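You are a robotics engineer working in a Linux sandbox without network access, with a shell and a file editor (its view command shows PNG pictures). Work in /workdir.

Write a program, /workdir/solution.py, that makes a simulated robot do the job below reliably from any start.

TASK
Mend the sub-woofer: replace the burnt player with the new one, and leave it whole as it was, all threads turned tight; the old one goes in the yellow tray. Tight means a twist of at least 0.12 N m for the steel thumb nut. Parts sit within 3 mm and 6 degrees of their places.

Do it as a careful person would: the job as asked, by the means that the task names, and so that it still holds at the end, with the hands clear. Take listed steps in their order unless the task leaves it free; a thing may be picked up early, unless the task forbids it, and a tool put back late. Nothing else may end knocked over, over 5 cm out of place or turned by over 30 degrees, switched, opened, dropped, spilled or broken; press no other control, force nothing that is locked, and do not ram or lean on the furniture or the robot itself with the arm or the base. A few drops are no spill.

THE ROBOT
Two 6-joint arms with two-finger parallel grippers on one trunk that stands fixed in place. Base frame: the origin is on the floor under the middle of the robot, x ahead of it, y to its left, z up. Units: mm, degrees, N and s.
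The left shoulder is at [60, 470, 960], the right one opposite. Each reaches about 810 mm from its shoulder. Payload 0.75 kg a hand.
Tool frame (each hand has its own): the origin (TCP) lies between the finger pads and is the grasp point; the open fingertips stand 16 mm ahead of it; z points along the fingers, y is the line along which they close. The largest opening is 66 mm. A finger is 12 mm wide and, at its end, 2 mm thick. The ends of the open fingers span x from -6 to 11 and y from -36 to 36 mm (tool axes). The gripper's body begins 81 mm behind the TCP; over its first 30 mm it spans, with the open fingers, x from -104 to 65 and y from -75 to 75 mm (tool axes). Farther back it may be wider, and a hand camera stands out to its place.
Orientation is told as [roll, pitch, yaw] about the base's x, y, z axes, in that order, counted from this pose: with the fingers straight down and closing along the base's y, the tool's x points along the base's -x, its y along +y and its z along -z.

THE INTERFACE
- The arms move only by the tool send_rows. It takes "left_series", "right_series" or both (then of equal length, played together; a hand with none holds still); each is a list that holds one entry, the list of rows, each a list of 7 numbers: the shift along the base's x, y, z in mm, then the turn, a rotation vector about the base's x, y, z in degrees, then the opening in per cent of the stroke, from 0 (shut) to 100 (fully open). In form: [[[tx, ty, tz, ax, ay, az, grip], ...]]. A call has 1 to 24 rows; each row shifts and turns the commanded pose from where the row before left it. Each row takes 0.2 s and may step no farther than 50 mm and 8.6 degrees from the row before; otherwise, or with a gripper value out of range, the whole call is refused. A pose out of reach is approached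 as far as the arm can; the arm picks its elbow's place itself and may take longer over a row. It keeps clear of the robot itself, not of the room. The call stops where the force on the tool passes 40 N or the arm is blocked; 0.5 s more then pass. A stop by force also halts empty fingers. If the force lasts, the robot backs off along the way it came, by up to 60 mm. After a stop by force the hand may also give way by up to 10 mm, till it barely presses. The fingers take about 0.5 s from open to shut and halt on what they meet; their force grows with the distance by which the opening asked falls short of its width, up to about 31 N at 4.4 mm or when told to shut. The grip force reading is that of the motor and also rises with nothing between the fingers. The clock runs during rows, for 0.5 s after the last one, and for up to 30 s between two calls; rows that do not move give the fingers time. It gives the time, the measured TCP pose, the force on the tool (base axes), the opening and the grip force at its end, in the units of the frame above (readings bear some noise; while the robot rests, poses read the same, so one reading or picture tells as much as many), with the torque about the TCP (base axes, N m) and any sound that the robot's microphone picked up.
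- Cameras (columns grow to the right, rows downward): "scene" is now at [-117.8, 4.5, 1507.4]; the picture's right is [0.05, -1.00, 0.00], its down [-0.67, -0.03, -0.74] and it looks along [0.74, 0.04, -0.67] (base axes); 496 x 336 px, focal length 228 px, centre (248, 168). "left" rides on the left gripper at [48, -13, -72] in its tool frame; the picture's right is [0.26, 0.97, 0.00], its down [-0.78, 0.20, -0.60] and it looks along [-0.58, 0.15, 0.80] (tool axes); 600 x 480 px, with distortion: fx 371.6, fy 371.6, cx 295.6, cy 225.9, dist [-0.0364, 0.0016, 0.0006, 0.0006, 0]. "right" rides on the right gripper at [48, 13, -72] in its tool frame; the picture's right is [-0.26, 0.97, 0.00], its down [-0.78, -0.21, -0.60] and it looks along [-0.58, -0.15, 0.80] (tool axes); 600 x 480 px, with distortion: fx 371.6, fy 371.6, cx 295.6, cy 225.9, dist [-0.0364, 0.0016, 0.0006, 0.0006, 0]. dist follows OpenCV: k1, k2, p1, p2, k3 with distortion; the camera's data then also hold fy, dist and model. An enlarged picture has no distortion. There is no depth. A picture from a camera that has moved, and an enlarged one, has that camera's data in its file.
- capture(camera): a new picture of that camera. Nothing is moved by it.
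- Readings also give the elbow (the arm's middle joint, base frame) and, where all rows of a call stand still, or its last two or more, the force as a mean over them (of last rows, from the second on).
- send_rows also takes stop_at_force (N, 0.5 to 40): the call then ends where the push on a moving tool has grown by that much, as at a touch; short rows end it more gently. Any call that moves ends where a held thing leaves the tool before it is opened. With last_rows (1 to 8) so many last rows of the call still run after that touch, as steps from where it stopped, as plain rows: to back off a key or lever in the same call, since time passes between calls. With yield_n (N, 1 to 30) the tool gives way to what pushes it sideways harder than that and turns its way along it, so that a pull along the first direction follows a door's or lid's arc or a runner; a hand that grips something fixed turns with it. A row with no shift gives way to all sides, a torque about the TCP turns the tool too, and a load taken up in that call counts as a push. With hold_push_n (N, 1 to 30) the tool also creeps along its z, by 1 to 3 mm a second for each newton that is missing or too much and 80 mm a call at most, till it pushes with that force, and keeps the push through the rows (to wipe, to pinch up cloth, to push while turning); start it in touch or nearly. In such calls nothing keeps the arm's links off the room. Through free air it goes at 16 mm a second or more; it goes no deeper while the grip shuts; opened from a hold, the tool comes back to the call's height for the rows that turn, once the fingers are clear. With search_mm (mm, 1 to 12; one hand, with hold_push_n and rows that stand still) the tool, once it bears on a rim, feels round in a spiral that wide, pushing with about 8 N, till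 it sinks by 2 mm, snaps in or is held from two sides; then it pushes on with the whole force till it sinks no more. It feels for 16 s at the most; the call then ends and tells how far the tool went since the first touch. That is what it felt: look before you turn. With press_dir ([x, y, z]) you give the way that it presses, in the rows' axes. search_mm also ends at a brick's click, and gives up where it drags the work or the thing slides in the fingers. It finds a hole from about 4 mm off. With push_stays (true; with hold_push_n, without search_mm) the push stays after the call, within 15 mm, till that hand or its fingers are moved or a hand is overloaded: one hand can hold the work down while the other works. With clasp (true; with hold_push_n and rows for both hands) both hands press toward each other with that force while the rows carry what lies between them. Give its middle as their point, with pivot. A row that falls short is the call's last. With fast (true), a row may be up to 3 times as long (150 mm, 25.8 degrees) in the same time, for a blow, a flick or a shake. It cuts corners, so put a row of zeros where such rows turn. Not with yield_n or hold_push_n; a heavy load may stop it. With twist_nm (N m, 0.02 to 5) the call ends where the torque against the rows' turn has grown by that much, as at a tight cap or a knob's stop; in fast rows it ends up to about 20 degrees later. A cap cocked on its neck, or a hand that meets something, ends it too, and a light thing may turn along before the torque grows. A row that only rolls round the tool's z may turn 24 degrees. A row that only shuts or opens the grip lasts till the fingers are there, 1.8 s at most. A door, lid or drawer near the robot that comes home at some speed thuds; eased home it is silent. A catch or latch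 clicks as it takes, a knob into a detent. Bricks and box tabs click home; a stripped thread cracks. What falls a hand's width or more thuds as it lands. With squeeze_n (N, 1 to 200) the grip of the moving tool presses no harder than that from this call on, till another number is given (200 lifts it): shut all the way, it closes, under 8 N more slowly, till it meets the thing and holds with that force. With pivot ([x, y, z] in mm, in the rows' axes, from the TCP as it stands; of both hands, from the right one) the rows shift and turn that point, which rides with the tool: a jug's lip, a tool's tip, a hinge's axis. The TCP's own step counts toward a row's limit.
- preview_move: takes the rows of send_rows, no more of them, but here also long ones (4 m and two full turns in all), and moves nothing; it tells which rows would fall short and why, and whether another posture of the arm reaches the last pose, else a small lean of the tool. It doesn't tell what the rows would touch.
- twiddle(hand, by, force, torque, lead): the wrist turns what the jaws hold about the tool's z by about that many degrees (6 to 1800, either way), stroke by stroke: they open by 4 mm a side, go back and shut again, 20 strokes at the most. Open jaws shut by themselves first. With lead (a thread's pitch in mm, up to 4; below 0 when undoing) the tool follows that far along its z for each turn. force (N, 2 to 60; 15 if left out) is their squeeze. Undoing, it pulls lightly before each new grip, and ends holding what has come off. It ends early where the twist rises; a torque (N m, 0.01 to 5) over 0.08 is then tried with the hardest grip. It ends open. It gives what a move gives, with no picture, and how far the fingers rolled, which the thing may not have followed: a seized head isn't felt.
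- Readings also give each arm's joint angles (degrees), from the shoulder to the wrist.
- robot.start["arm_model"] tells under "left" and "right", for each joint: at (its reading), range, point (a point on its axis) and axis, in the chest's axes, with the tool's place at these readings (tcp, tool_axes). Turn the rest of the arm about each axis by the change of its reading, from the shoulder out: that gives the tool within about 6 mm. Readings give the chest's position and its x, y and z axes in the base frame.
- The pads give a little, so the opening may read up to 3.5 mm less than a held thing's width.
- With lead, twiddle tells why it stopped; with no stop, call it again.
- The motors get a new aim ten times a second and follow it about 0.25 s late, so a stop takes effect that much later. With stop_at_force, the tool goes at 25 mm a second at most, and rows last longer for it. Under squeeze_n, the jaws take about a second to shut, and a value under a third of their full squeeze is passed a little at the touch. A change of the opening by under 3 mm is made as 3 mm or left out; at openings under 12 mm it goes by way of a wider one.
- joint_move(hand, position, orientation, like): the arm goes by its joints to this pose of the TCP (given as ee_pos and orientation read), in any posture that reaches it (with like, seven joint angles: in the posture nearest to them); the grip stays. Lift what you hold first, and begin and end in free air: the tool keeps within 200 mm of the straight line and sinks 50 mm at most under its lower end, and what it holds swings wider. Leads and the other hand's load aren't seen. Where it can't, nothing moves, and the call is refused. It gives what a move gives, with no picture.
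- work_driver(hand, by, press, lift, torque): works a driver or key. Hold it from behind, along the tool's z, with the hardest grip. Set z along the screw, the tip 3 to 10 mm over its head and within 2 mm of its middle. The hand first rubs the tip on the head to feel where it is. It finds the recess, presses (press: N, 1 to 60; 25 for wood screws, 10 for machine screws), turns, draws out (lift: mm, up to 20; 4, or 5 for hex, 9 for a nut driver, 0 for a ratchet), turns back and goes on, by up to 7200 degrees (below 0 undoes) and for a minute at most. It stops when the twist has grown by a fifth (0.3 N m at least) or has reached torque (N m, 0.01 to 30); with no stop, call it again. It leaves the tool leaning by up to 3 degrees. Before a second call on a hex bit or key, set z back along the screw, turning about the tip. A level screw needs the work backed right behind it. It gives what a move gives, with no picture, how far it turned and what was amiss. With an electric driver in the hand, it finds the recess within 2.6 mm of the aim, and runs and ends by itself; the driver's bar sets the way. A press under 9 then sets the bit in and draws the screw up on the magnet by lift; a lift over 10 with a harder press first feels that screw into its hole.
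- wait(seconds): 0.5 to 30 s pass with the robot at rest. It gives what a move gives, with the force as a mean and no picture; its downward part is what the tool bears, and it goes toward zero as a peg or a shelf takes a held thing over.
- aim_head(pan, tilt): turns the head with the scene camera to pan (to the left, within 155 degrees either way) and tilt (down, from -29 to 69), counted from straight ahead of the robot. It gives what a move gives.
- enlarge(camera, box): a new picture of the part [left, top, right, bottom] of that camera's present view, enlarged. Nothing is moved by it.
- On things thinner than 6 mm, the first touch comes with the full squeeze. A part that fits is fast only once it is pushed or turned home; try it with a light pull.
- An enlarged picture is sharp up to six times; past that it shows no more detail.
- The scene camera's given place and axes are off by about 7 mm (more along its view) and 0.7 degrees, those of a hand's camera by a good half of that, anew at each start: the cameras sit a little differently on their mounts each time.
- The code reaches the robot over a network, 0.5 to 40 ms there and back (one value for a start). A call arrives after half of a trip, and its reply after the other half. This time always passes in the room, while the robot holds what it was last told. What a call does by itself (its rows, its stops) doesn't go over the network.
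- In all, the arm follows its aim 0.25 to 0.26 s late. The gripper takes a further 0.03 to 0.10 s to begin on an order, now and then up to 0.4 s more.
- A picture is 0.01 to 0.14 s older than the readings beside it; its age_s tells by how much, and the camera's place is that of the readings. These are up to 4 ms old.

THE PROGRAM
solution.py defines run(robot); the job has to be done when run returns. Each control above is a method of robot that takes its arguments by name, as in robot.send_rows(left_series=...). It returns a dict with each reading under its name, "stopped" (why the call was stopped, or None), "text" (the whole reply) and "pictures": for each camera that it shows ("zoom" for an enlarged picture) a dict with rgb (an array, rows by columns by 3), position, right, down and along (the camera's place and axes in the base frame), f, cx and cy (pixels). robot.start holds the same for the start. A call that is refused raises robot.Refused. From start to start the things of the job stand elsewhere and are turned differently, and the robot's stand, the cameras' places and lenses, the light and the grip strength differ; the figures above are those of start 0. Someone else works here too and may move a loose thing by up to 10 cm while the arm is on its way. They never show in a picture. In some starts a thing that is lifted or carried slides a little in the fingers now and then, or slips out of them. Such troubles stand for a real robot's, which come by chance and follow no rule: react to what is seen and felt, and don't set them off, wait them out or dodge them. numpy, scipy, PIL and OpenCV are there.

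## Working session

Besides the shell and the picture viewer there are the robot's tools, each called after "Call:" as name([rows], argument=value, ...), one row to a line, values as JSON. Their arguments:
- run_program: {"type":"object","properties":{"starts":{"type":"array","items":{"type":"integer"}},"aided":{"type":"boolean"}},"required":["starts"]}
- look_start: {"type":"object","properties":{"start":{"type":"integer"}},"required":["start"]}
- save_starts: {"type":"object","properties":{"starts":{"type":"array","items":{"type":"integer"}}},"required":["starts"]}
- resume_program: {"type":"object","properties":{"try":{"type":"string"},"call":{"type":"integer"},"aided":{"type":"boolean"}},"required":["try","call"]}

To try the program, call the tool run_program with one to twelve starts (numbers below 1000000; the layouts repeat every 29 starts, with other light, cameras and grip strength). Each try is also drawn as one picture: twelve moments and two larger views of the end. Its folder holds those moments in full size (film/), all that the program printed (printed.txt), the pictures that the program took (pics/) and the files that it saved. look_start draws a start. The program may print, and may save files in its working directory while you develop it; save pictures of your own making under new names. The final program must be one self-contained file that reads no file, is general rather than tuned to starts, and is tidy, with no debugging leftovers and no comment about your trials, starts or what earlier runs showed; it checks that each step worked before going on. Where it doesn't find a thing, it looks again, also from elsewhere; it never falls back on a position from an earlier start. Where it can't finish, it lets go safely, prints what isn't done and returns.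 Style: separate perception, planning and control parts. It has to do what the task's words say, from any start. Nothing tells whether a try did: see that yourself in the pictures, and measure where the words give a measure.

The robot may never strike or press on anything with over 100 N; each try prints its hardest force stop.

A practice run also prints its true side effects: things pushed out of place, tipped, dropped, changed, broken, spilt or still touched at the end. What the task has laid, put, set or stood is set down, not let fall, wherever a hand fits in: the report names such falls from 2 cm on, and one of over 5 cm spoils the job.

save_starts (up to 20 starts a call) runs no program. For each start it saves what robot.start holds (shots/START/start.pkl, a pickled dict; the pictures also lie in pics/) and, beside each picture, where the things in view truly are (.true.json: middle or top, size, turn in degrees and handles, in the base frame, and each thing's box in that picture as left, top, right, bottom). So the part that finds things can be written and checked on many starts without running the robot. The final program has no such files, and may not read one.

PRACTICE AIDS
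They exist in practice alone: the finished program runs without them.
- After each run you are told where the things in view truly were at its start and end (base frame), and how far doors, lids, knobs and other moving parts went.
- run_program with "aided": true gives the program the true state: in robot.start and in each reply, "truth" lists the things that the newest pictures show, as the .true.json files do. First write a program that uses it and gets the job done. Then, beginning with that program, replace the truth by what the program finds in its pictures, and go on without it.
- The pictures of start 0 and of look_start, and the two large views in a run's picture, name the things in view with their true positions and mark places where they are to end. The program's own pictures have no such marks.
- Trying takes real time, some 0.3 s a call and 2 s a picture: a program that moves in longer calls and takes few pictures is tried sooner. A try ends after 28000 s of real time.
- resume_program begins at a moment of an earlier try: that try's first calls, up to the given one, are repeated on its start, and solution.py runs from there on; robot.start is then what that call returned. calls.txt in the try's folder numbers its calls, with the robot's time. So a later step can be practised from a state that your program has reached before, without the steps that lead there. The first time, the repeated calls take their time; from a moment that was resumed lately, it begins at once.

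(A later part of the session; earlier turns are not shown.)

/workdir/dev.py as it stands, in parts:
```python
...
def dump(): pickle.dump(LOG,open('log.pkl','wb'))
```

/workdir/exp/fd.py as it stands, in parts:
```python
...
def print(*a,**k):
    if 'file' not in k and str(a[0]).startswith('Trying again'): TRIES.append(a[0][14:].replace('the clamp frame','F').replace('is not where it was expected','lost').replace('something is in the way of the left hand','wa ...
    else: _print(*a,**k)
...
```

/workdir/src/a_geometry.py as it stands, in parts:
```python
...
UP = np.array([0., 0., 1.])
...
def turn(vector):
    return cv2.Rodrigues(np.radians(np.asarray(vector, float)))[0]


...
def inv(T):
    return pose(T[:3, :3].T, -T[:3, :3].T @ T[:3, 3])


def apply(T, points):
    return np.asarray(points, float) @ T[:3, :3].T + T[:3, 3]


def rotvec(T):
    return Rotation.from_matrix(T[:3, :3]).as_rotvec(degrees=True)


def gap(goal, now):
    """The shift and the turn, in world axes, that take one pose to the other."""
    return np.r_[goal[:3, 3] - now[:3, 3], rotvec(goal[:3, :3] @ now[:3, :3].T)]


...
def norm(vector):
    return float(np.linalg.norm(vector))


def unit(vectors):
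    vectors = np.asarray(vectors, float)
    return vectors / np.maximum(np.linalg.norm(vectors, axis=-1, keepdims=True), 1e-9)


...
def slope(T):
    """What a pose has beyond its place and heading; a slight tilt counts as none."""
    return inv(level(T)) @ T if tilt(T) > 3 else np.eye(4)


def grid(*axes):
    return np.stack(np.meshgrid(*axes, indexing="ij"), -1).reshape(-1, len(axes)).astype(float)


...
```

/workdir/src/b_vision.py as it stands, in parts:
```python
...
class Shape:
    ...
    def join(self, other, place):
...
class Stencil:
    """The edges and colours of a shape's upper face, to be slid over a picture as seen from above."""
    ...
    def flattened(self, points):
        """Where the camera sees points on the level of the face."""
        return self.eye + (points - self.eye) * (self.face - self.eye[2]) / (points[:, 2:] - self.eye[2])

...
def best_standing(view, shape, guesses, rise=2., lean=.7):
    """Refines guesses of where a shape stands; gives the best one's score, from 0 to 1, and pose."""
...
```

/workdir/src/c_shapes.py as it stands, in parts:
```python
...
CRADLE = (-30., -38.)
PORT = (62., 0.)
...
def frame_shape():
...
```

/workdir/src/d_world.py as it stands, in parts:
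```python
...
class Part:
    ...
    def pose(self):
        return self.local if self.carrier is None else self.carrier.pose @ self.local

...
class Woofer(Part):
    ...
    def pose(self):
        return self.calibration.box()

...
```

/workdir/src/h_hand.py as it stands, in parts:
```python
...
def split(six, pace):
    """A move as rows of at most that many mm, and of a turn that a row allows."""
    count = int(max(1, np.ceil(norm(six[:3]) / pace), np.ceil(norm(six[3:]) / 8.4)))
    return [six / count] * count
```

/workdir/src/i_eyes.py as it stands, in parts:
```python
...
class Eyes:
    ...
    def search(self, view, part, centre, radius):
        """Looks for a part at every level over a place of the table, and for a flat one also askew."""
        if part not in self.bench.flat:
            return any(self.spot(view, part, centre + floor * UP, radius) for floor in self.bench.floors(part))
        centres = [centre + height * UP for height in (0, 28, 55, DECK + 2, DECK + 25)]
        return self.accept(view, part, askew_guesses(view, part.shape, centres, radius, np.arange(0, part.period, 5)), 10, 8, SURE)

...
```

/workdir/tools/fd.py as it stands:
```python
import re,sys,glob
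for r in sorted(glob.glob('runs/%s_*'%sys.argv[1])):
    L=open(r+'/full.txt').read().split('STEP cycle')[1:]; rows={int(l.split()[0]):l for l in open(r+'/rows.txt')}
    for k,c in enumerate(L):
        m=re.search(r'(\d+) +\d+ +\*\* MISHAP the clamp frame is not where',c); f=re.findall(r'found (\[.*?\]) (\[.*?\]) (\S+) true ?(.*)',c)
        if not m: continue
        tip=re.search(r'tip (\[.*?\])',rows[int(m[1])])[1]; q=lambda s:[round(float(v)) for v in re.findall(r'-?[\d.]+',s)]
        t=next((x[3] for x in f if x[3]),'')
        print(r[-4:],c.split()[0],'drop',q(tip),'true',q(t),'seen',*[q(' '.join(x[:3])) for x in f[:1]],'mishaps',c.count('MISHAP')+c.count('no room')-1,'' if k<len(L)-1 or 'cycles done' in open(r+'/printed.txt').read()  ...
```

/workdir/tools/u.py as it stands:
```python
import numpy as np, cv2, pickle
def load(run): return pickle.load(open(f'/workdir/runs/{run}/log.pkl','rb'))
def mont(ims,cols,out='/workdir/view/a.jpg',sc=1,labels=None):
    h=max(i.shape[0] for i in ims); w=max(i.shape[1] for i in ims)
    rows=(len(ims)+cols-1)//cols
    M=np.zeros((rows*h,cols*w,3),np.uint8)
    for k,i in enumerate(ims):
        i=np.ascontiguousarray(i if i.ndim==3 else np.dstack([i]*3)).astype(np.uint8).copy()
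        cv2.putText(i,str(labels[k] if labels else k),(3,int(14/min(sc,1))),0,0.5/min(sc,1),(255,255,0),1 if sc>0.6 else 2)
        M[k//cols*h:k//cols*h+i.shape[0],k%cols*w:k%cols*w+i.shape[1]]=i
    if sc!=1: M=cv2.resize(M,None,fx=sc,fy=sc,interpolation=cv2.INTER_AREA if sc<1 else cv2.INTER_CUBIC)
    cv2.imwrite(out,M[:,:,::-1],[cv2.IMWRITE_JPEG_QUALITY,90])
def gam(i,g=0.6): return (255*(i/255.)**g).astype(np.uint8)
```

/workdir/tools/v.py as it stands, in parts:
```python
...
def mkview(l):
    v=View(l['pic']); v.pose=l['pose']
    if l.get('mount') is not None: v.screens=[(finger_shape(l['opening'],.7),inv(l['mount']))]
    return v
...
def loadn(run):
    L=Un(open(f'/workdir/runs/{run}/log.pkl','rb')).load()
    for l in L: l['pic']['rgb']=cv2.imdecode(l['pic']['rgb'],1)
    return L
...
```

```bash
cd /workdir && cat > /tmp/e1.py <<'E'
exec(open('/workdir/tools/v.py').read())
import re,time
cases=[]
for r in sorted(glob.glob('/workdir/runs/066_*')):
    L=loadn(os.path.basename(r)) if 'os' in globals() else loadn(r.split('/')[-1])
    for c in open(r+'/full.txt').read().split('STEP cycle')[1:]:
        m=re.search(r'(\d+) +\d+ +\*\* MISHAP the clamp frame is not where',c); f=re.search(r'(\d+) +\d+ found .* true ?(.*)',c)
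        if not m: continue
        V=[l for l in L if int(m[1])<l['n']<=int(f[1])]
        for l in V: l['fits']=[]
        cases.append(dict(run=r[-4:],n=int(m[1]),views=V,true=f[2]))
pickle.dump([{**c,'views':[{k:v for k,v in l.items() if k!='screens'} for l in c['views']]} for c in cases],open('/tmp/fcases.pkl','wb'))
print([(c['run'],c['n'],len(c['views'])) for c in cases])
bad=[c for c in cases if len(c['views'])>2]
ims=[];lab=[]
for c in bad:
    for l in [l for l in c['views'] if l['tag'].endswith('left')][:4][-3:]: ims.append(l['pic']['rgb']); lab.append('%s %d'%(c['run'],l['n']))
mont(ims,6,sc=.5,labels=lab)
E
python3 /tmp/e1.py; tail -12 tools/v.py | cut -c1-200; sed -n '/^class Relief/,$p' src/*.py | sed '/^# =====/q'
```

```text
[('4031', 429, 1), ('4031', 499, 2), ('4031', 595, 2), ('4033', 389, 3), ('4036', 415, 1), ('4036', 501, 1), ('4036', 562, 2), ('4036', 607, 1), ('4036', 670, 1), ('4036', 719, 2), ('4038', 446, 1), ('4038', 490, 1), ('4038', 552, 13), ('4040', 455, 1), ('4040', 505, 1), ('4040', 565, 3), ('4043', 485, 9), ('4045', 379, 2), ('4045', 430, 2), ('4047', 413, 1), ('4047', 459, 1), ('4047', 519, 1), ('4047', 569, 1), ('4047', 630, 1), ('4047', 696, 1), ('4049', 477, 1), ('4049', 523, 1), ('4049', 589, 1), ('4049', 643, 2), ('4049', 738, 1), ('4049', 783, 15), ('4051', 427, 3), ('4054', 499, 1), ('4054', 558, 1), ('4054', 602, 2), ('4054', 687, 1), ('4054', 730, 2), ('4057', 372, 1), ('4057', 415, 4)]
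    def persistent_load(s,i): return globals()[i]
def loadn(run):
    L=Un(open(f'/workdir/runs/{run}/log.pkl','rb')).load()
    for l in L: l['pic']['rgb']=cv2.imdecode(l['pic']['rgb'],1)
    return L
def nview(l):
    v=View(l['pic']); v.pose=l['pose']; v.screens=l['screens']; return v
def shown(l):
    v=nview(l); im=gam(v.rgb,.8).copy()
    for (sh,T),c in zip(l['fits'][::-1],((255,0,0),(0,0,255),(255,0,255))): draw(v,sh,T,im,c)
    return im
Shape.bores=[]
class Relief:
    """A map of heights over the table, to tell where hands and parts have room."""

    def __init__(self, bench, but=None, booked=()):
        self.table = bench.table
        self.heights = bench.ground.copy()
        for shape, T in [(thing.shape, thing.pose) for thing in bench.resting(but)] + list(booked):
            for corners in shape.corners:
                corners, patch = apply(T, corners), np.zeros_like(self.heights)
                cv2.fillConvexPoly(patch, cv2.convexHull(map_cells(corners)), corners[:, 2].max() - self.table)
                np.maximum(self.heights, patch, out=self.heights)
        self._grown = {0: self.heights}

    def top(self, points, margin=0):
        """The greatest height within the margin of each point."""
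        if margin not in self._grown:
            self._grown[margin] = cv2.dilate(self.heights, disc(margin))
        cells = map_cells(points)
        return self._grown[margin][cells[..., 1], cells[..., 0]]

    def has_room(self, part, poses, margin, level=0.):
        outline = grid(*[np.linspace(-half, half, int(half / 5) + 2) for half in part.half], [0])
        if not part.period:
            outline, margin = np.zeros((1, 3)), margin + part.half[0]
        heights = self.top(spread_out(poses, outline), margin)
        return (np.abs(heights - level) < 1).all(-1)

    def clears(self, arm, tools, opening, margin):
        """Which of the tool poses leave fingers, gripper and forearm clear of everything."""
        fingers, body = hand_points(opening)
        wrist = arm.wrist(tools)[:, None]
        forearm = wrist + unit(arm.shoulder - wrist) * np.arange(0, 241, 40)[:, None]
        free = np.ones(len(tools), bool)
        for points, around, above in ((spread_out(tools, fingers), margin / 5, -4),
                                      (spread_out(tools, body), margin, 6), (forearm, 35, 35)):
            free &= (points[..., 2] - self.table - self.top(points, around) > above).all(-1)
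        return free


def hand_points(opening):
    """Points on the fingers, and on the rail, the cameras and the wrist behind them (tool frame)."""
    fingers = np.array([(x, side * (opening / 2 + y), TIP - h)
                        for h in (0, 6, 13, 21, 30, 42, 55, 70, 85) for side in (-1, 1)
                        for x, y in ((-2.6 - .36 * h, 0), (7.2 + .2 * h, 0), (7.2 + .2 * h, 2 + .44 * h))])
    return fingers, np.r_[grid((-32, 0, 32), np.linspace(-75, 75, 9), (-81, -105)),
                          grid((-16, 16), np.linspace(-1, 1, 7) * (opening / 2 + 42), [-68]),
                          grid((-104, -85, -66, -48, 48, 65), (-28, 0, 28), (-81, -105, -130)),
                          grid((-36, 36), (-36, 36), (-130, -160, -190, -225))]


def spread_out(poses, points):
    return np.einsum("nij,pj->npi", poses[:, :3, :3], points, optimize=True) + poses[:, None, :3, 3]


def grasps(part, leans=(0,), slides=(0,), rocks=(0,)):
    """The tool's poses on a part, and how much of a makeshift each is. The tool may lean
    about the closing line, be slid along the part, and be rocked about the part's length."""
    choices, poses = grid(part.closings, leans, slides, rocks), []
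    for closing, lean, slide, rock in choices:
        rise = 4 * np.cos(np.radians(lean)) + 5 * abs(np.sin(np.radians(lean)))
        poses.append(shift(*part.hold + (slide, 0, rise)) @ pose(turn((rock, 0, 0))) @ spin(closing)
                     @ pose(FINGERS_DOWN @ turn((0, lean, 0))) @ shift(-1.5, 0, 4 - TIP + np.radians(abs(rock)) * part.width / 2))
    return np.array(poses), np.abs(choices[:, 1:]) @ (1, 1, 2)


def within_reach(arm, tool, spare=8.):
    """The tool's pose, leaned about the fingertips as far as the arm needs to get there."""
    tip = shift(*apply(tool, TIP * UP))
    lean = tip @ pose(turn(.5 * np.cross(arm.outward(tip[:3, 3]), UP))) @ inv(tip)
    for _ in range(140):
        if arm.slack(tool) >= spare:
            break
        tool = lean @ tool
    return tool


def leaning(arm, place, roll, lean, aside=0.):
    """The turn of a tool at a place: rolled from facing outward, then leaned outward or aside from that."""
    axis = turn(aside * UP) @ np.cross(arm.outward(place), UP)
    return turn(lean * axis) @ turn((arm.bearing(place) + roll) * UP) @ FINGERS_DOWN


def viewpoint(arm, mount, target, distance, roll=0., lean=0.):
    """A tool pose from which the hand's camera has the target in plain view."""
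    sight = mount[:3, :3] @ unit((0, -.24, 1))
    for lean in np.arange(lean, 75, 2):
        R = leaning(arm, target, roll, lean)
        tool = pose(R, target - R @ (mount[:3, 3] + distance * sight))
        if arm.slack(tool) > 20:
            break
    return tool


def route(arm, start, goal, height):
    """Tool poses that lead up to the height, across, and down to the goal, a row apart."""
    def describe(tool):
        lean = turn(-arm.bearing(tool[:3, 3]) * UP) @ np.cross(-UP, tool[:3, 2])
        return np.r_[tool[:3, 3], unit(lean) * (180 - tilt(tool)), arm.roll(tool)]

    def build(state):
        return pose(turn(arm.bearing(state[:3]) * UP) @ turn(state[3:6]) @ turn(state[6] * UP) @ FINGERS_DOWN, state[:3])

    corners = np.array([describe(start)] * 2 + [describe(goal)] * 2)
    corners[1:3, 2] = np.maximum(corners[1:3, 2], height)
    poses = []
    for here, there, pace in zip(corners, corners[1:], (20, 44, 20)):
        change = there - here
        swing = 10 * max(norm(gap(build(here + change * (share + .1)), build(here + change * share))[3:]) for share in (0, .45, .9))
        count = int(np.ceil(max(norm(change[:3]) / pace, swing / 8) - .01))
        poses += [within_reach(arm, build(here + change * (k + 1) / count)) for k in range(count)]
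        poses += poses[-1:]
    return poses


class Leg:
    """One pick and place: which arm takes the part, as standing how, by which grasp, to where."""

    def __init__(self, side, stance, grasp, makeshift, target, last):
        self.side, self.stance, self.grasp, self.makeshift = side, stance, grasp, makeshift
        self.target, self.last = target, last


class Planner:
    def __init__(self, bench, arms):
        self.bench, self.arms = bench, arms
        self.sides = list(arms)
        self.worker = None  # the arm that takes the sub-woofer apart
        self.booked = {}  # the parking place of each part
        self.shunned = []  # tool poses at which a grasp has failed

    def costs(self, part, poses, choice, relief, spare=0.):
        """What it costs to hold a part at each pose, by arm and grasp; infinite where it can't be."""
        holds, makeshift = choice
        tools = np.asarray(poses).reshape(-1, 1, 4, 4) @ holds
        raised = tools.copy()
        raised[..., 2, 3] = np.minimum(tools[..., 2, 3] + 100, relief.table + CRUISE + 2 * TIP)
        alike = [np.abs(tools - tool)[..., :3, :] < (.1, .1, .1, 8) for tool in self.shunned]
        failures = sum(same.all((-1, -2)) + .6 * same[..., 3].all(-1) for same in alike)
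        costs = np.full((len(tools), len(self.arms), len(holds)), np.inf)
        for index, arm in enumerate(self.arms.values()):
            roll, slack = np.abs(arm.roll(tools)), arm.slack(shift(z=part.depth + 15) @ tools)
            near = np.linalg.norm((arm.wrist(tools) - arm.shoulder)[..., :2], axis=-1)
            fine = (slack > LEAST_SLACK + spare) & (roll < 135 - spare) & (near > 215 + spare)
            fine &= tools[..., 0, 3] - 80 * tools[..., 0, 2] > STAND_FRONT + spare
            fine &= np.abs(arm.bend(raised) - 65) < 45 - min(spare, 0) / 2
            if fine.any():
                fine[fine] = relief.clears(arm, tools[fine], part.gape, 10 + spare)
            price = makeshift + (roll / 30) ** 2 + np.maximum(EASY_SLACK - slack, 0) + 50 * failures
            costs[:, index] = np.where(fine, price, np.inf)
        return costs

    def stances(self, part):
        """Turns of a part that don't matter, or that the closing fingers will give it, and their costs."""
        if part.seated:
            return [(np.eye(4), 0)]
        if not part.period:
            return [(spin(angle), 25 * bool(angle) + abs(angle) / 3) for angle in range(-90, 90, 15)]
        if not part.plumb:
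            middle = shift(z=part.height * 2 / 3)
            return [(middle @ spin(swing) @ pose(turn((rock, 0, 0))) @ inv(middle), 8 * abs(rock) + 5 * abs(swing))
                    for rock, swing in grid((0, -8, 8, -16, 16, -24, 24), (0, -15, 15))]
        return [(np.eye(4), 0)]

    def booked_relief(self, part):
        return Relief(self.bench, part, [(other.shape, T) for other, T in self.booked.items() if other is not part])

    def free_spots(self, part, headings, margin, pitch=15):
        """The poses on the bare table where a part has room, also from the places booked for others.
        The clamp frame has its rest in the open cabinet as well."""
        relief = self.booked_relief(part)
        places = grid(np.arange(*MAP_X, pitch), np.arange(*MAP_Y, pitch), [self.bench.table])
        places = places[relief.top(places, margin) == 0]
        poses = np.array([shift(*place) @ spin(angle) for place in places for angle in headings]).reshape(-1, 4, 4)
        poses = poses[relief.has_room(part, poses, margin)]
        if part is self.bench.frame and not self.bench.panel.seated:
            return np.r_[poses, self.bench.woofer.pose @ FRAME_RESTS]
        return poses

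    def choice(self, part, relief):
        """The grasps worth weighing for a part; the last is the one by which a hand holds it, if one does."""
        choices = [grasps(part, LEANS)]
        if part.held:
            choices.append(([part.leg.grasp], [part.leg.makeshift]))
        elif part is self.bench.frame and not part.seated:
            more = grasps(part, LEANS, (0, -12, 12, -24, 24, -36, 36, -50, 50), (0, -8, 8, -16, 16))
            best = self.taking_costs(part, [part.pose], more, relief).min((0, 1)).argsort()[:12]
            choices.append([column[best] for column in more])
        return [np.concatenate(column) for column in zip(*choices)]

    def eased_costs(self, *question):
        return np.minimum(self.costs(*question), self.costs(*question, -6) + 60)

    def taking_costs(self, part, *question):
        """The loose clamp frame may lie among the parts on the deck; it is best taken where there is room to spare."""
        costs = self.eased_costs(part, *question)
        if part is self.bench.frame and not part.seated:
            costs += 150 * np.isinf(self.costs(part, *question, 10))
        return costs

    def leg(self, part, goals, prices=0.):
        """The first leg of the cheapest way to one of the goals, if need be by way of the table."""
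        relief, goals = Relief(self.bench, part), np.reshape(goals, (-1, 4, 4))
        holds, makeshift = choice = self.choice(part, relief)
        turns, turn_costs = map(np.array, zip(*self.stances(part)))
        take = self.taking_costs(part, part.pose @ turns, choice, relief) + turn_costs[:, None, None]
        direct = self.eased_costs(part, goals, choice, relief) + np.reshape(prices, (-1, 1, 1))
        if part.plumb:
            take[..., (makeshift > 0) & part.seated] = np.inf
            direct[..., (makeshift > 0) & any(norm(self.bench.off_seat(part, goal)[:3]) < 10 for goal in goals[:1])] = np.inf
        if part.held:
            take[:] = np.inf
            take[0, self.sides.index(part.leg.side), -1] = 0
        put, targets = direct, goals
        for bearable, margin, spare, pitch in ((120, 25, 8, 25), (500, 13, 0, 15)):
            if len(goals) and (take.min(0) + put.min(0)).min() > bearable:
                spots = self.free_spots(part, range(0, 360, 20 if part.period else 45), margin, pitch)
                stop, targets = self.costs(part, spots, choice, relief, spare), np.r_[goals, spots]
                for _ in range(2):
                    put = np.r_[direct, stop + (stop + put.min(0)).min((1, 2), keepdims=True) + 80]
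        total = take.min(0) + put.min(0, initial=np.inf)
        if not np.isfinite(total.min()):
            raise NoRoom(f"no way was found to move the {part.name}")
        arm, grasp = np.unravel_index(total.argmin(), total.shape)
        stance, target = take[:, arm, grasp].argmin(), put[:, arm, grasp].argmin()
        return Leg(self.sides[arm], turns[stance], holds[grasp], makeshift[grasp], targets[target], target < len(goals))

    def turning_places(self, part, target):
        """The wide face panel goes straight over the cabinet's edge, and is turned only above the table."""
        box = self.bench.woofer.pose
        near, far = sorted((inv(box) @ T for T in (part.pose, target)), key=lambda T: norm(T[:2, 3]))
        crosses = part is self.bench.panel and norm(near[:2, 3]) < 30 and abs(heading(far)) > 25
        return [box @ shift(*far[:2, 3], CRUISE)] if crosses else []

    def deepened(self, arm, part, hold):
        """A grasp that goes past the underside of the thin clamp frame, as far as there is room."""
        if part is not self.bench.frame:
            return hold
        holds = np.array([hold @ shift(z=depth) for depth in (4.5, 2, 0)])
        free = Relief(self.bench, part).clears(arm, shift(z=-3) @ part.pose @ holds[:-1], part.gape, 4)
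        return holds[np.argmax([*free, True])]

    def book(self, part, cramped=True):
        """Books a place on the table for a seated part, near its seat and well clear of other things."""
        relief = self.booked_relief(part)
        seat = self.bench.woofer.pose @ part.seat
        tools = shift(z=part.depth + 15) @ seat @ grasps(part)[0]
        usable = np.array([(arm.slack(tools) > LEAST_SLACK) & (abs(arm.roll(tools)) < 125) & (side == self.worker)
                           for side, arm in self.arms.items()])
        for margin, spare, pitch in ((26, 12, 15), (20, 8, 15), (13, 2, 10), (10, -2, 7.5))[:4 if cramped else 2]:
            spots = self.free_spots(part, heading(seat) + np.arange(-120, 121, 2 * pitch), margin, pitch)
            if part is self.bench.panel and margin >= 20:  # no leaning hand could fetch it if it were pushed away
                spots = spots[self.arms[self.worker].slack(spots @ grasps(part)[0][0]) > 120]
            costs = np.where(usable, self.costs(part, spots, grasps(part), relief, spare), np.inf).min((1, 2))
            costs += [norm(gap(spot, seat)) / 5 + max(STAND_FRONT + 80 - apply(spot, part.hold)[0], 0) / 2 for spot in spots]
            if np.isfinite(costs).any():
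                self.booked[part] = spots[costs.argmin()]
                return self.booked[part]
        raise NoRoom(f"there is no room on the table for the {part.name}")

    def slide_is_free(self, goals, margin):
        woofer, relief = self.bench.woofer, Relief(self.bench, self.bench.woofer)
        free = relief.has_room(woofer, goals, margin)
        for share in (.3, .6):
            free &= relief.has_room(woofer, share * goals + (1 - share) * woofer.pose, 0)
        return free

    def working_place(self, wanted):
        """The nearest place for the sub-woofer where the arm with more room reaches every part
        upright and with the slack wanted, and that leaves room for the face panel."""
        bench, box = self.bench, self.bench.woofer.pose
        if self.worker is None:
            spots = self.free_spots(bench.frame, (0, 90), 30) @ grasps(bench.frame)[0][0]
            self.worker = max(self.arms, key=lambda side: np.sum(self.arms[side].slack(spots) > 30))
        tools = np.array([shift(z=part.depth + 15) @ part.seat @ grasps(part)[0][0]
                          for part in (bench.panel, bench.frame, *bench.knobs, *bench.nuts)])
        steps = sorted(grid(np.arange(-200, 201, 5), np.arange(-200, 201, 5)), key=norm)
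        places = np.array([shift(*step) @ box for step in steps])
        slack = self.arms[self.worker].slack(places[:, None] @ tools).min(1)
        if slack[0] > max(wanted - 15, LEAST_SLACK + 4):
            places = places[:1]
        else:
            places = places[np.abs(slack - wanted) < 3]
            places = places[self.slide_is_free(places, 18)]
        for place in places[:25:8]:
            with bench.woofer.supposed_at(place), suppress(NoRoom):
                self.book(bench.panel, cramped=wanted < 2 * LEAST_SLACK)
                self.booked[bench.woofer] = place
                return place
        raise NoRoom("the sub-woofer can't be brought within reach")

    def slide(self, goal):
        """The arm and the grasp on the port's ring by which to slide the sub-woofer to the goal."""
        woofer, choice = self.bench.woofer, grasps(self.bench.woofer, LEANS)
        costs = (self.costs(woofer, [woofer.pose], choice, Relief(self.bench))
                 + self.costs(woofer, [goal], choice, Relief(self.bench, woofer)))[0]
        if not np.isfinite(costs.min()):
            raise Mishap("the sub-woofer is out of reach")
        arm, grasp = np.unravel_index(costs.argmin(), costs.shape)
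        return self.sides[arm], choice[0][grasp]

    def steadying(self, arm, part, puller):
        """The pose of shut fingers that best keeps the cabinet from tipping while another tool pulls at a part."""
        if part is self.bench.panel:
            spots = grid(CRADLE[0] + np.arange(-10, 23, 4), [CRADLE[1]], [PANEL_TOP + 1])
        else:
            spots = grid(np.arange(-90, 21, 10), (-60, -15, 0, 15), [PANEL_TOP])
        edges, distances = np.r_[np.eye(2), -np.eye(2)], np.tile(self.bench.panel.half, 2)
        tipping = FIT_FORCE * (distances + edges @ apply(part.seat, part.hold)[:2]) - CABINET_WEIGHT * distances
        tools, costs = [], []
        for spot in spots:
            place = apply(self.bench.woofer.pose, spot)
            for roll, lean, aside in grid((-45, 0, 45), (50, 56, 62), (-25, 25)):
                R = leaning(arm, place, roll - aside, lean, aside)
                lowest = min(grid((-2.6, 7.2), (-2, 2), [TIP]), key=lambda corner: R[2] @ corner)
                tools.append(pose(R, place - R @ lowest))
                costs.append((tipping / (distances + edges @ spot[:2])).max() + lean / 10)
        tools, other = np.array(tools), cKDTree(apply(puller, np.concatenate(hand_points(part.width))))
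        swept = np.concatenate([points - back * UP for points in hand_points(0) for back in (0, 40, 80)])
        room = other.query(spread_out(shift(z=10) @ tools, swept), distance_upper_bound=45)[0].min(1)
        fine = (room > 22) & (arm.slack(tools) > LEAST_SLACK) & (arm.bend(tools) > 20)
        fine &= Relief(self.bench).clears(arm, shift(z=2) @ tools, 0, 10)
        if not fine.any():
            raise Mishap("the other hand can't hold the sub-woofer down")
        costs += np.maximum(40 - room, 0) + 5 * np.maximum(25 - arm.slack(tools), 0)
        if part is self.bench.panel:  # it jumps up as it comes free, so no finger should lie flat over it
            costs += 100 * (np.abs(tools[:, 2, 1]) > .7)
        return tools[np.where(fine, costs, np.inf).argmin()]


# ======================================================================================
```

View /workdir/view/a.jpg

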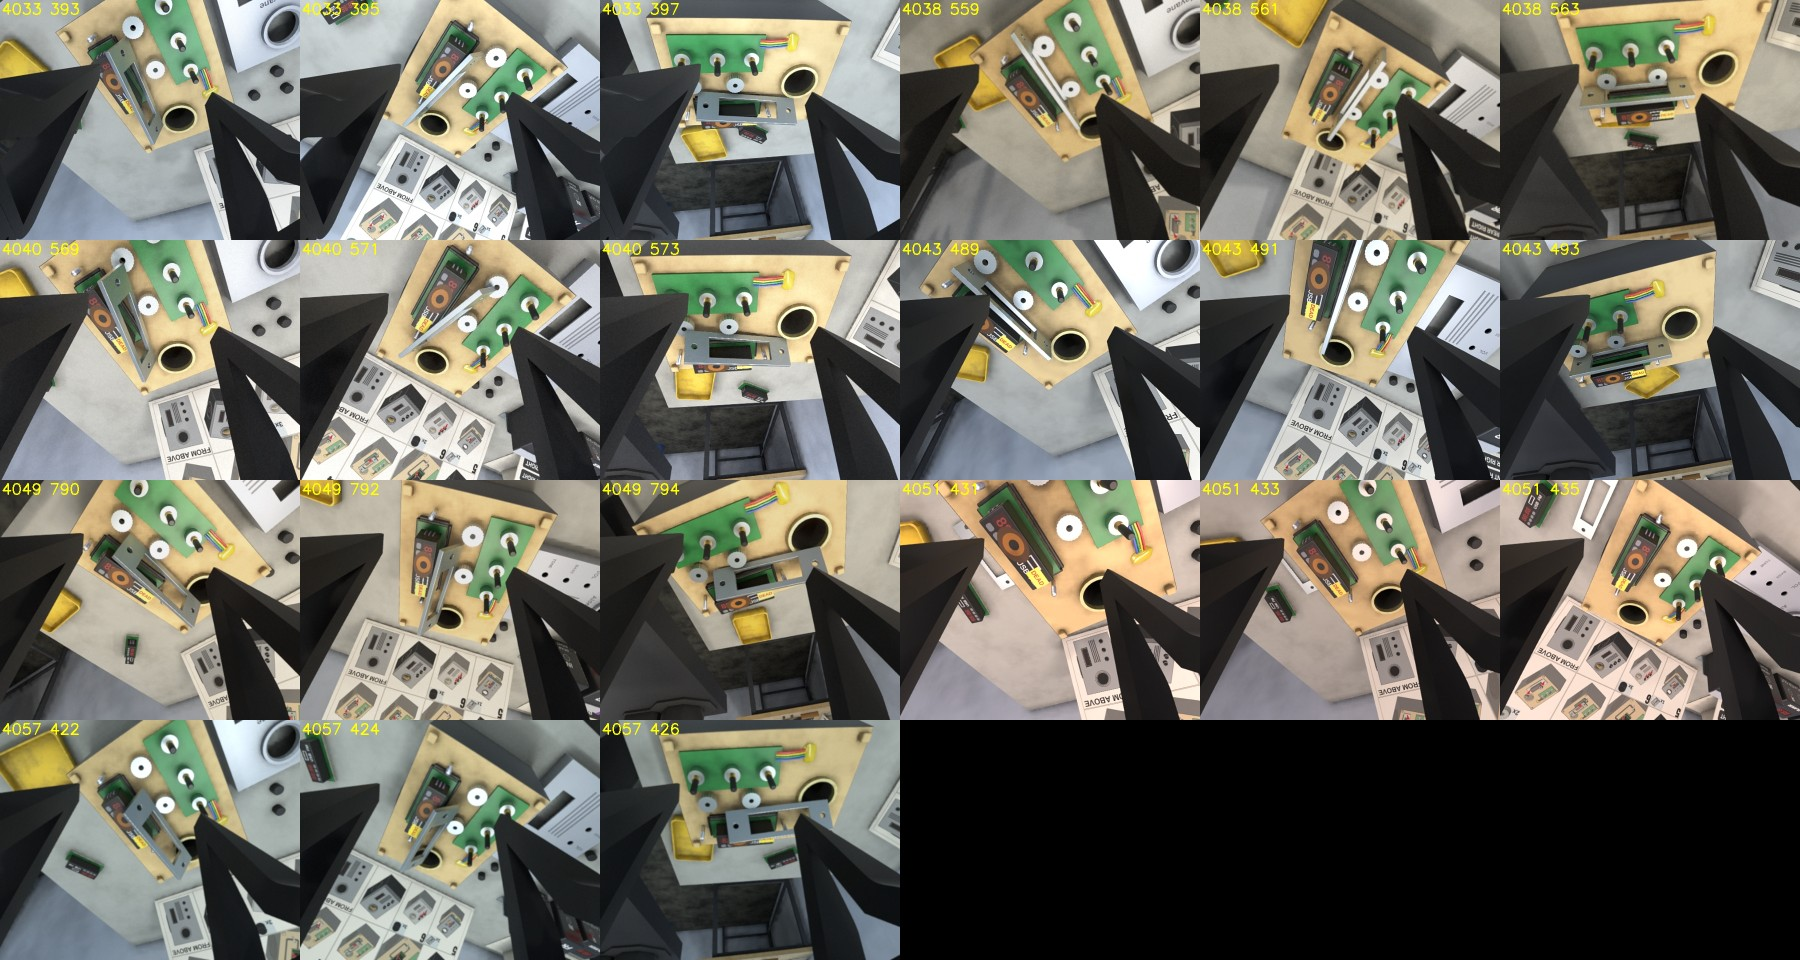

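```bash
cd /workdir
cat > /tmp/e2.py <<'E'
exec(open('/workdir/tools/v.py').read())
import re,time
from multiprocessing import Pool
C=pickle.load(open('/tmp/fcases.pkl','rb')); sh=frame_shape()
def guesses(view, shape, centres, radius, headings, keep=150):
    found = []
    for centre in centres:
        stencil = Stencil(view, shape, centre, radius)
        for roll, pitch in grid(np.arange(-90, 91, 15), np.arange(-30, 31, 15)):
            peaks = []
            for R in Rotation.from_euler("xyz", grid([roll], [pitch], headings), degrees=True).as_matrix():
                if R[:, 2] @ unit(stencil.eye) > .35:
                    scores = stencil.scores(R)
                    peaks.append((scores.max(), stencil, R, centre + stencil.place(divmod(scores.argmax(), len(scores)))))
            found += sorted(peaks, key=lambda peak: -peak[0])[:2]
    out = []
    for _, stencil, R, place in sorted(found, key=lambda peak: -peak[0])[:keep]:
        seen, T = apply(inv(view.pose), place + stencil.flattened(stencil.marks @ R.T)), inv(view.pose) @ pose(R, place)
        rotation, place = cv2.solvePnPRefineLM(stencil.marks, seen[:, :2] / seen[:, 2:], np.eye(3), None, np.radians(rotvec(T)), T[:3, 3].copy())
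        out.append(view.pose @ pose(turn(np.degrees(rotation.ravel())), place.ravel()))
    return out
def job(c):
    V=[l for l in c['views'] if l['tag'].endswith('left')]; V=V[:4][-3:]; o=['%s %d true %s'%(c['run'],c['n'],re.sub(r'[^-\d ]+',' ',c['true'].replace('.','')))]
    for l in V:
        v=mkview(l); B=l['box']; centre=apply(B,(0,-20,0)); t=time.time()
        G=guesses(v,sh,[centre+h*UP for h in (0,28,55,112,135)],120,np.arange(0,180,5)); F=[]
        for g in G:
            s,T=best_standing(v,sh,[g],10,8)
            if T is not None:
                if all(norm(gap(T,U))>6 or s>q for q,U in F): F=[(q,U) for q,U in F if norm(gap(T,U))>6]+[(s,T)]
        F.sort(key=lambda f:-f[0])
        def d(s,T):
            X=inv(B)@T; return '%.2f %s t%s low%d f%.1f'%(s,apply(X,(0,0,2)).round().astype(int).tolist(),rotvec(slope(X))[:2].round().astype(int).tolist(),apply(X,np.concatenate(sh.corners))[:,2].min(),T[:3,2]@unit(v.pose[:3,3]-T[:3,3]))
        o.append('   %d %.0fs '%(l['n'],time.time()-t)+' | '.join(d(*f) for f in F[:3]))
    return '\n'.join(o)
with Pool(4) as p: print(*p.map(job,[c for c in C if len(c['views'])>2 and c['run']!='4051' or c['n'] in(430,643)]),sep='\n')
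E
nproc; time OMP_NUM_THREADS=1 python3 /tmp/e2.py
```

```text
2
4033 389 true    1  -31  132  66 
   393 19s 0.60 [-7, -26, 139] t[67, 1] low119 f0.5 | 0.58 [29, -60, 21] t[6, 1] low15 f0.9 | 0.57 [17, -44, 62] t[51, 1] low44 f0.7
   395 18s 0.57 [18, -27, 47] t[18, 31] low8 f0.5 | 0.57 [10, -27, 52] t[2, 29] low18 f0.6 | 0.51 [11, -27, 51] t[14, 28] low15 f0.6
   397 22s 0.71 [-5, -26, 132] t[69, 1] low112 f0.9 | 0.70 [-5, -26, 132] t[-69, -1] low112 f0.9 | 0.70 [-5, -24, 132] t[11, -1] low125 f0.9
4038 552 true  -40  -15  128  90 
   559 17s 0.44 [-8, -10, 47] t[-7, -19] low23 f0.7 | 0.43 [-8, -9, 47] t[4, 19] low23 f0.7 | 0.42 [-9, -12, 35] t[4, -25] low5 f0.7
   561 22s 0.47 [13, 21, 35] t[10, 8] low21 f0.8 | 0.47 [13, 20, 42] t[12, 12] low22 f0.7 | 0.45 [14, 23, 29] t[10, 3] low20 f0.8
   563 20s 0.52 [-38, -96, 23] t[-46, -14] low-7 f0.9 | 0.50 [-31, -135, 3] t[-117, 3] low-19 f0.2 | 0.49 [-40, -79, 43] t[-18, -20] low13 f0.8
4040 565 true   -5  -24  133  66 
   569 18s 0.60 [-8, -23, 138] t[66, -5] low114 f0.5 | 0.55 [12, -30, 110] t[62, -7] low84 f0.5 | 0.54 [40, -58, 34] t[4, -2] low28 f0.9
   571 22s 0.48 [112, -53, 141] t[2, 18] low118 f0.3 | 0.47 [112, -23, 114] t[24, 11] low92 f0.2 | 0.44 [41, 6, 10] t[-81, 4] low-14 f0.4
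   573 19s 0.68 [-9, -22, 133] t[69, -5] low108 f0.9 | 0.65 [-11, -27, 125] t[19, -6] low110 f0.9 | 0.61 [-8, -21, 135] t[62, -5] low110 f0.9
4043 485 true  -21  -17  128  90 
   489 16s 0.49 [51, 87, 36] t[-52, -6] low12 f0.5 | 0.46 [44, -63, 24] t[-83, 7] low-4 f0.5 | 0.46 [14, -67, 15] t[56, -21] low-25 f0.7
   491 19s 0.54 [-7, -19, 31] t[68, 19] low-9 f0.2 | 0.54 [109, 21, 113] t[11, -31] low74 f0.2 | 0.54 [-6, -20, -7] t[70, 8] low-34 f0.3
   493 20s 0.57 [-50, -55, 95] t[-90, 0] low75 f0.7 | 0.55 [-52, -88, 59] t[-7, 2] low52 f0.8 | 0.51 [-49, -51, 97] t[-80, -3] low73 f0.8
4045 430 true   23  -22  133  133 
   435 21s 0.49 [16, -18, 133] t[-58, 2] low113 f0.6 | 0.46 [22, -19, 116] t[-35, -6] low97 f0.8 | 0.45 [88, -16, -26] t[-79, -6] low-53 f0.3
   437 21s 0.60 [17, -17, 131] t[-47, 3] low111 f0.7 | 0.54 [13, -16, 138] t[-44, 6] low116 f0.7 | 0.53 [20, -18, 126] t[-45, 1] low110 f0.7
4049 643 true    5  -13  132  120 
   648 21s 0.47 [32, -76, -12] t[-30, 23] low-47 f0.7 | 0.46 [131, -100, -38] t[-89, -5] low-63 f0.4 | 0.45 [27, -68, 12] t[-47, 24] low-29 f0.6
   650 20s 0.58 [7, -17, 134] t[-72, -4] low110 f0.6 | 0.56 [11, -22, 113] t[12, -5] low102 f0.8 | 0.52 [6, -17, 135] t[-55, -3] low114 f0.8
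4049 783 true    2  -16  132  118 
   790 19s 0.63 [8, -21, 127] t[-63, -5] low102 f0.7 | 0.57 [5, -20, 134] t[-72, -4] low110 f0.6 | 0.53 [28, -46, 63] t[-29, -9] low41 f1.0
   792 21s 0.60 [10, -20, 127] t[-65, -6] low101 f0.4 | 0.56 [128, -35, -35] t[-10, -26] low-67 f1.0 | 0.56 [127, -34, -33] t[8, -27] low-65 f1.0
   794 9s 0.59 [6, -19, 132] t[-62, -2] low111 f0.9 | 0.58 [6, -19, 131] t[63, 0] low113 f0.9 | 0.54 [6, -18, 132] t[-57, -1] low113 f1.0
4057 415 true   15  -21  135  129 
   422 21s 0.53 [14, -19, 132] t[-51, 3] low112 f0.7 | 0.51 [12, -19, 136] t[-47, 4] low117 f0.7 | 0.48 [22, -23, 114] t[8, 0] low109 f0.8
   424 20s 0.48 [128, 0, -15] t[18, 2] low-24 f0.7 | 0.48 [123, -2, -10] t[-6, -1] low-15 f0.7 | 0.47 [92, -2, 0] t[18, 27] low-35 f0.4
   426 10s 0.84 [-72, -124, 141] t[32, 3] low126 f0.0 | 0.62 [12, -19, 135] t[-51, 3] low115 f1.0 | 0.59 [12, -15, 137] t[-21, 6] low122 f0.9
real	1m50.526s
user	3m12.435s
sys	0m1.859s
```

```bash
cd /workdir && ls && cmp solution.py old/final_065.py && echo same && wc -l src/*.py && cat mk.sh
```

```text
__pycache__
dev.py
exp
mk.sh
old
pics
runs
shots
solution.py
src
start0
tools
view
vis0.py
same
   108 src/a_geometry.py
   419 src/b_vision.py
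   135 src/c_shapes.py
   142 src/d_world.py
   141 src/e_model.py
    50 src/f_ground.py
   342 src/g_plan.py
   292 src/h_hand.py
   268 src/i_eyes.py
   264 src/j_skills.py
   190 src/k_job.py
  2351 total
#!/bin/bash
# mk.sh exp_file|- [run step]: dev build, resuming before that step.  mk.sh final: plain build
cd /workdir
if [ "$1" = final ]; then cat src/*.py | sed -e :a -e '/^\n*$/{$d;N;ba' -e '}' > solution.py; else
cat src/*.py exp/common.py > solution.py; [ "$1" != - ] && cat $1 >> solution.py
if [ -n "$2" ]; then python3 -c "import zlib;print('STATE=',zlib.compress(open('runs/$2/state$3.pkl','rb').read()))" >> solution.py; grep -E "STEP $3 |END" $(ls runs/$2/full.txt runs/$2/printed.txt 2>/dev/null| head -1) | head -1; fi; fi
python3 -m py_compile solution.py
```

```bash
cd /workdir && cat src/k_job.py
```

```text
# ======================================================================================
# The job
# ======================================================================================

ATTEMPTS = 8


class Job:
    def __init__(self, robot):
        arms = {side: Kinematics(robot.start, side) for side in ("left", "right")}
        calibration = Calibration(arms, shift(z=TABLE_GUESS))
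        self.bench = Bench(calibration)
        self.hands = {side: Hand(robot, side, calibration) for side in arms}
        self.eyes = Eyes(robot, self.bench, self.hands, calibration)
        self.planner = Planner(self.bench, arms)
        self.skills = Skills(self.bench, self.hands, self.eyes, self.planner)
        self.home = None

    def steps(self):
        bench = self.bench
        first, second = bench.nuts
        return [("find the things", self.survey, ()),
                ("bring the sub-woofer within reach", self.make_room, ()),
                *[(f"pull off {knob.name}", self.park, (knob,)) for knob in bench.knobs],
                ("lift off the face panel", self.park, (bench.panel,)),
                *[(f"undo {nut.name}", self.remove_nut, (nut, rest)) for nut, rest in zip(bench.nuts, NUT_RESTS)],
                ("lift off the clamp frame", self.remove_frame, ()),
                ("put the burnt player in the tray", self.discard, ()),
                ("put in the new player", self.insert, (bench.new,)),
                ("put back the clamp frame", self.insert, (bench.frame,)),
                (f"screw on {first.name}", self.screw_on, (first, False)),
                (f"screw on {second.name}", self.screw_on, (second, True)),
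                *[(f"tighten {nut.name}", self.screw_on, (nut, True)) for nut in bench.nuts],
                ("press the face panel home", self.push_on, (bench.panel, (12, 0, 32))),
                *[(f"press {knob.name} home", self.push_on, (knob, knob.height * UP)) for knob in bench.knobs],
                ("slide the sub-woofer back", self.slide_back, ())]

    def attempt(self, step, *arguments):
        """Does a step; after a mishap it backs off, looks for what has gone, and tries again."""
        trouble = None
        for _ in range(ATTEMPTS):
            try:
                if trouble:
                    print(f"Trying again: {trouble}.")
                    for hand in self.hands.values():
                        hand.withdraw()
                if isinstance(trouble, Lost):
                    self.eyes.find_again(trouble.part)
                return step(*arguments)
            except Mishap as mishap:
                trouble = mishap
        raise trouble

    def give_up(self):
        """Sets down what is held, and takes the hands clear."""
        for hand in self.hands.values():
            with suppress(Mishap):
                hand.withdraw()
                if hand.load:
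                    self.skills.put_aside(hand.load)
            with suppress(Mishap):
                hand.retire()

    # ---- the steps

    def survey(self):
        self.eyes.survey()
        self.home = self.bench.woofer.pose

    def make_room(self):
        woofer = self.bench.woofer
        self.eyes.review(woofer.pose[:3, 3])
        for slack in np.linspace(EASY_SLACK, LEAST_SLACK + 12, 4):
            with suppress(NoRoom):
                place = self.unhindered(lambda: self.planner.working_place(slack))
                return self.skills.slide(place) if norm(gap(place, woofer.pose)) > 5 else None
        raise NoRoom("the sub-woofer can't be brought within reach")

    def unhindered(self, plan):
        """Books places by a plan. If only the new player stands in its way, that is moved aside."""
        new = self.bench.new
        self.planner.booked.clear()
        if new.carrier is not None:
            return plan()
        with suppress(NoRoom):
            return plan()
        place, new.local = new.local, None
        try:
            result = plan()
        finally:
            new.local = place
        spots = self.planner.free_spots(new, range(0, 360, 30), 20, 20)
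        self.lay(new, None, spots, [max(350 - norm(gap(spot, self.bench.woofer.pose)[:2]), 0) / 3 for spot in spots])
        return result

    def lay(self, part, base, places, prices=0., loosen=None):
        hand, target = self.skills.bring(part, lambda: base.pose @ np.array(places) if base else places, prices, loosen)
        self.skills.set_down(hand, base, target)
        return hand

    def park(self, part):
        """Pulls a push fit off and lays it on the table, leaving room for the face panel."""
        def book():
            return [self.planner.book(other) for other in dict.fromkeys((self.bench.panel, part))][-1]

        if not self.bench.on_table(part):
            self.eyes.review(self.unhindered(book)[:3, 3])
            self.lay(part, None, [self.unhindered(book)], loosen=self.skills.unplug)

    def remove_nut(self, nut, rest):
        places = [shift(*rest, DECK) @ spin(angle) for angle in (-90, 90)]
        self.lay(nut, self.bench.woofer, places, loosen=self.skills.unscrew)

    def remove_frame(self):
        if not self.bench.on_table(self.bench.frame):
            self.lay(self.bench.frame, self.bench.woofer, FRAME_RESTS)

    def discard(self):
        old, tray, angles = self.bench.old, self.bench.tray, grid((0, 180), (0, -15, 15, -30, 30))
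        self.eyes.review(tray.pose[:3, 3])
        hand = self.lay(old, tray, [shift(z=TRAY_FLOOR) @ spin(angle) for angle in angles.sum(1)], np.abs(angles[:, 1]))
        self.eyes.locate(hand, tray)
        corners = apply(inv(tray.pose) @ old.pose, np.concatenate(old.shape.corners))
        if (np.abs(corners[:, :2]) > tray.half + 5).any():
            raise Mishap("the burnt player is not in the tray")

    def insert(self, part):
        if not part.seated:
            places = [part.seat @ spin(angle) for angle in range(0, 360, part.period)]
            hand = self.skills.mate(part, places, part.depth, 2)
            self.skills.release(hand, self.bench.woofer)
            self.check_seat(hand, part)

    def push_on(self, part, spot):
        """Presses a push fit home: in the grip, and if that is not enough, with the fingertips on a spot."""
        with suppress(NoRoom):
            self.park(part)  # where an earlier attempt has gone wrong
        if part is self.bench.panel and not part.held:  # it hides the sub-woofer from the hand that carries it
            self.eyes.inspect(self.skills.call_hand(self.planner.worker))
        hand = self.skills.mate(part, [part.seat], part.depth, 5)
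        home = hand.press(26)
        self.skills.release(hand, self.bench.woofer)
        self.check_seat(hand, part)
        if not home and not self.skills.push_home(hand, part, spot):
            raise Mishap(f"the {part.name} does not go home")

    def check_seat(self, hand, part):
        if part is self.bench.panel:
            self.bench.seat(part)
        self.eyes.confirm(hand, part)
        error = self.bench.off_seat(part)
        aside = norm(error[:2]) + min(error[2], 0) / 2  # a slanting view mixes up height and place
        if aside > 2.5 or abs(error[2]) > 5 or part.period and abs(wrap(error[5], part.period)) > 5:
            raise Mishap(f"the {part.name} does not sit in its place")
        self.bench.seat(part)

    def screw_on(self, nut, tight):
        skills = self.skills
        if nut.seated:
            leg = self.planner.leg(nut, [nut.pose])
            hand, hold = skills.call_hand(leg.side), leg.grasp
            skills.grasp(hand, nut, spin(-STROKE_TURN / 2) @ hold)
            hand.ease()
        else:
            hand, hold = skills.start_nut(nut)
        if nut.proud:
            skills.spin_nut(hand, nut, hold, -nut.proud / THREAD_PITCH)
        if tight:
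            print(f"Tightened {nut.name} to {skills.tighten(hand, nut, hold):.2f} N m.")
        skills.let_go(hand, nut)

    def slide_back(self):
        if norm(gap(self.home, self.bench.woofer.pose)) > 15:
            self.eyes.review(self.home[:3, 3])
            self.skills.slide(self.home)
        for hand in self.hands.values():
            hand.retire()


def run(robot):
    job = Job(robot)
    steps = job.steps()
    for index, (_, step, arguments) in enumerate(steps):
        try:
            job.attempt(step, *arguments)
        except Exception as trouble:
            job.give_up()
            print(f"Stopped: {trouble}. Not done: {'; '.join(name for name, _, _ in steps[index:])}.")
            return
    print("The sub-woofer is mended.")
```

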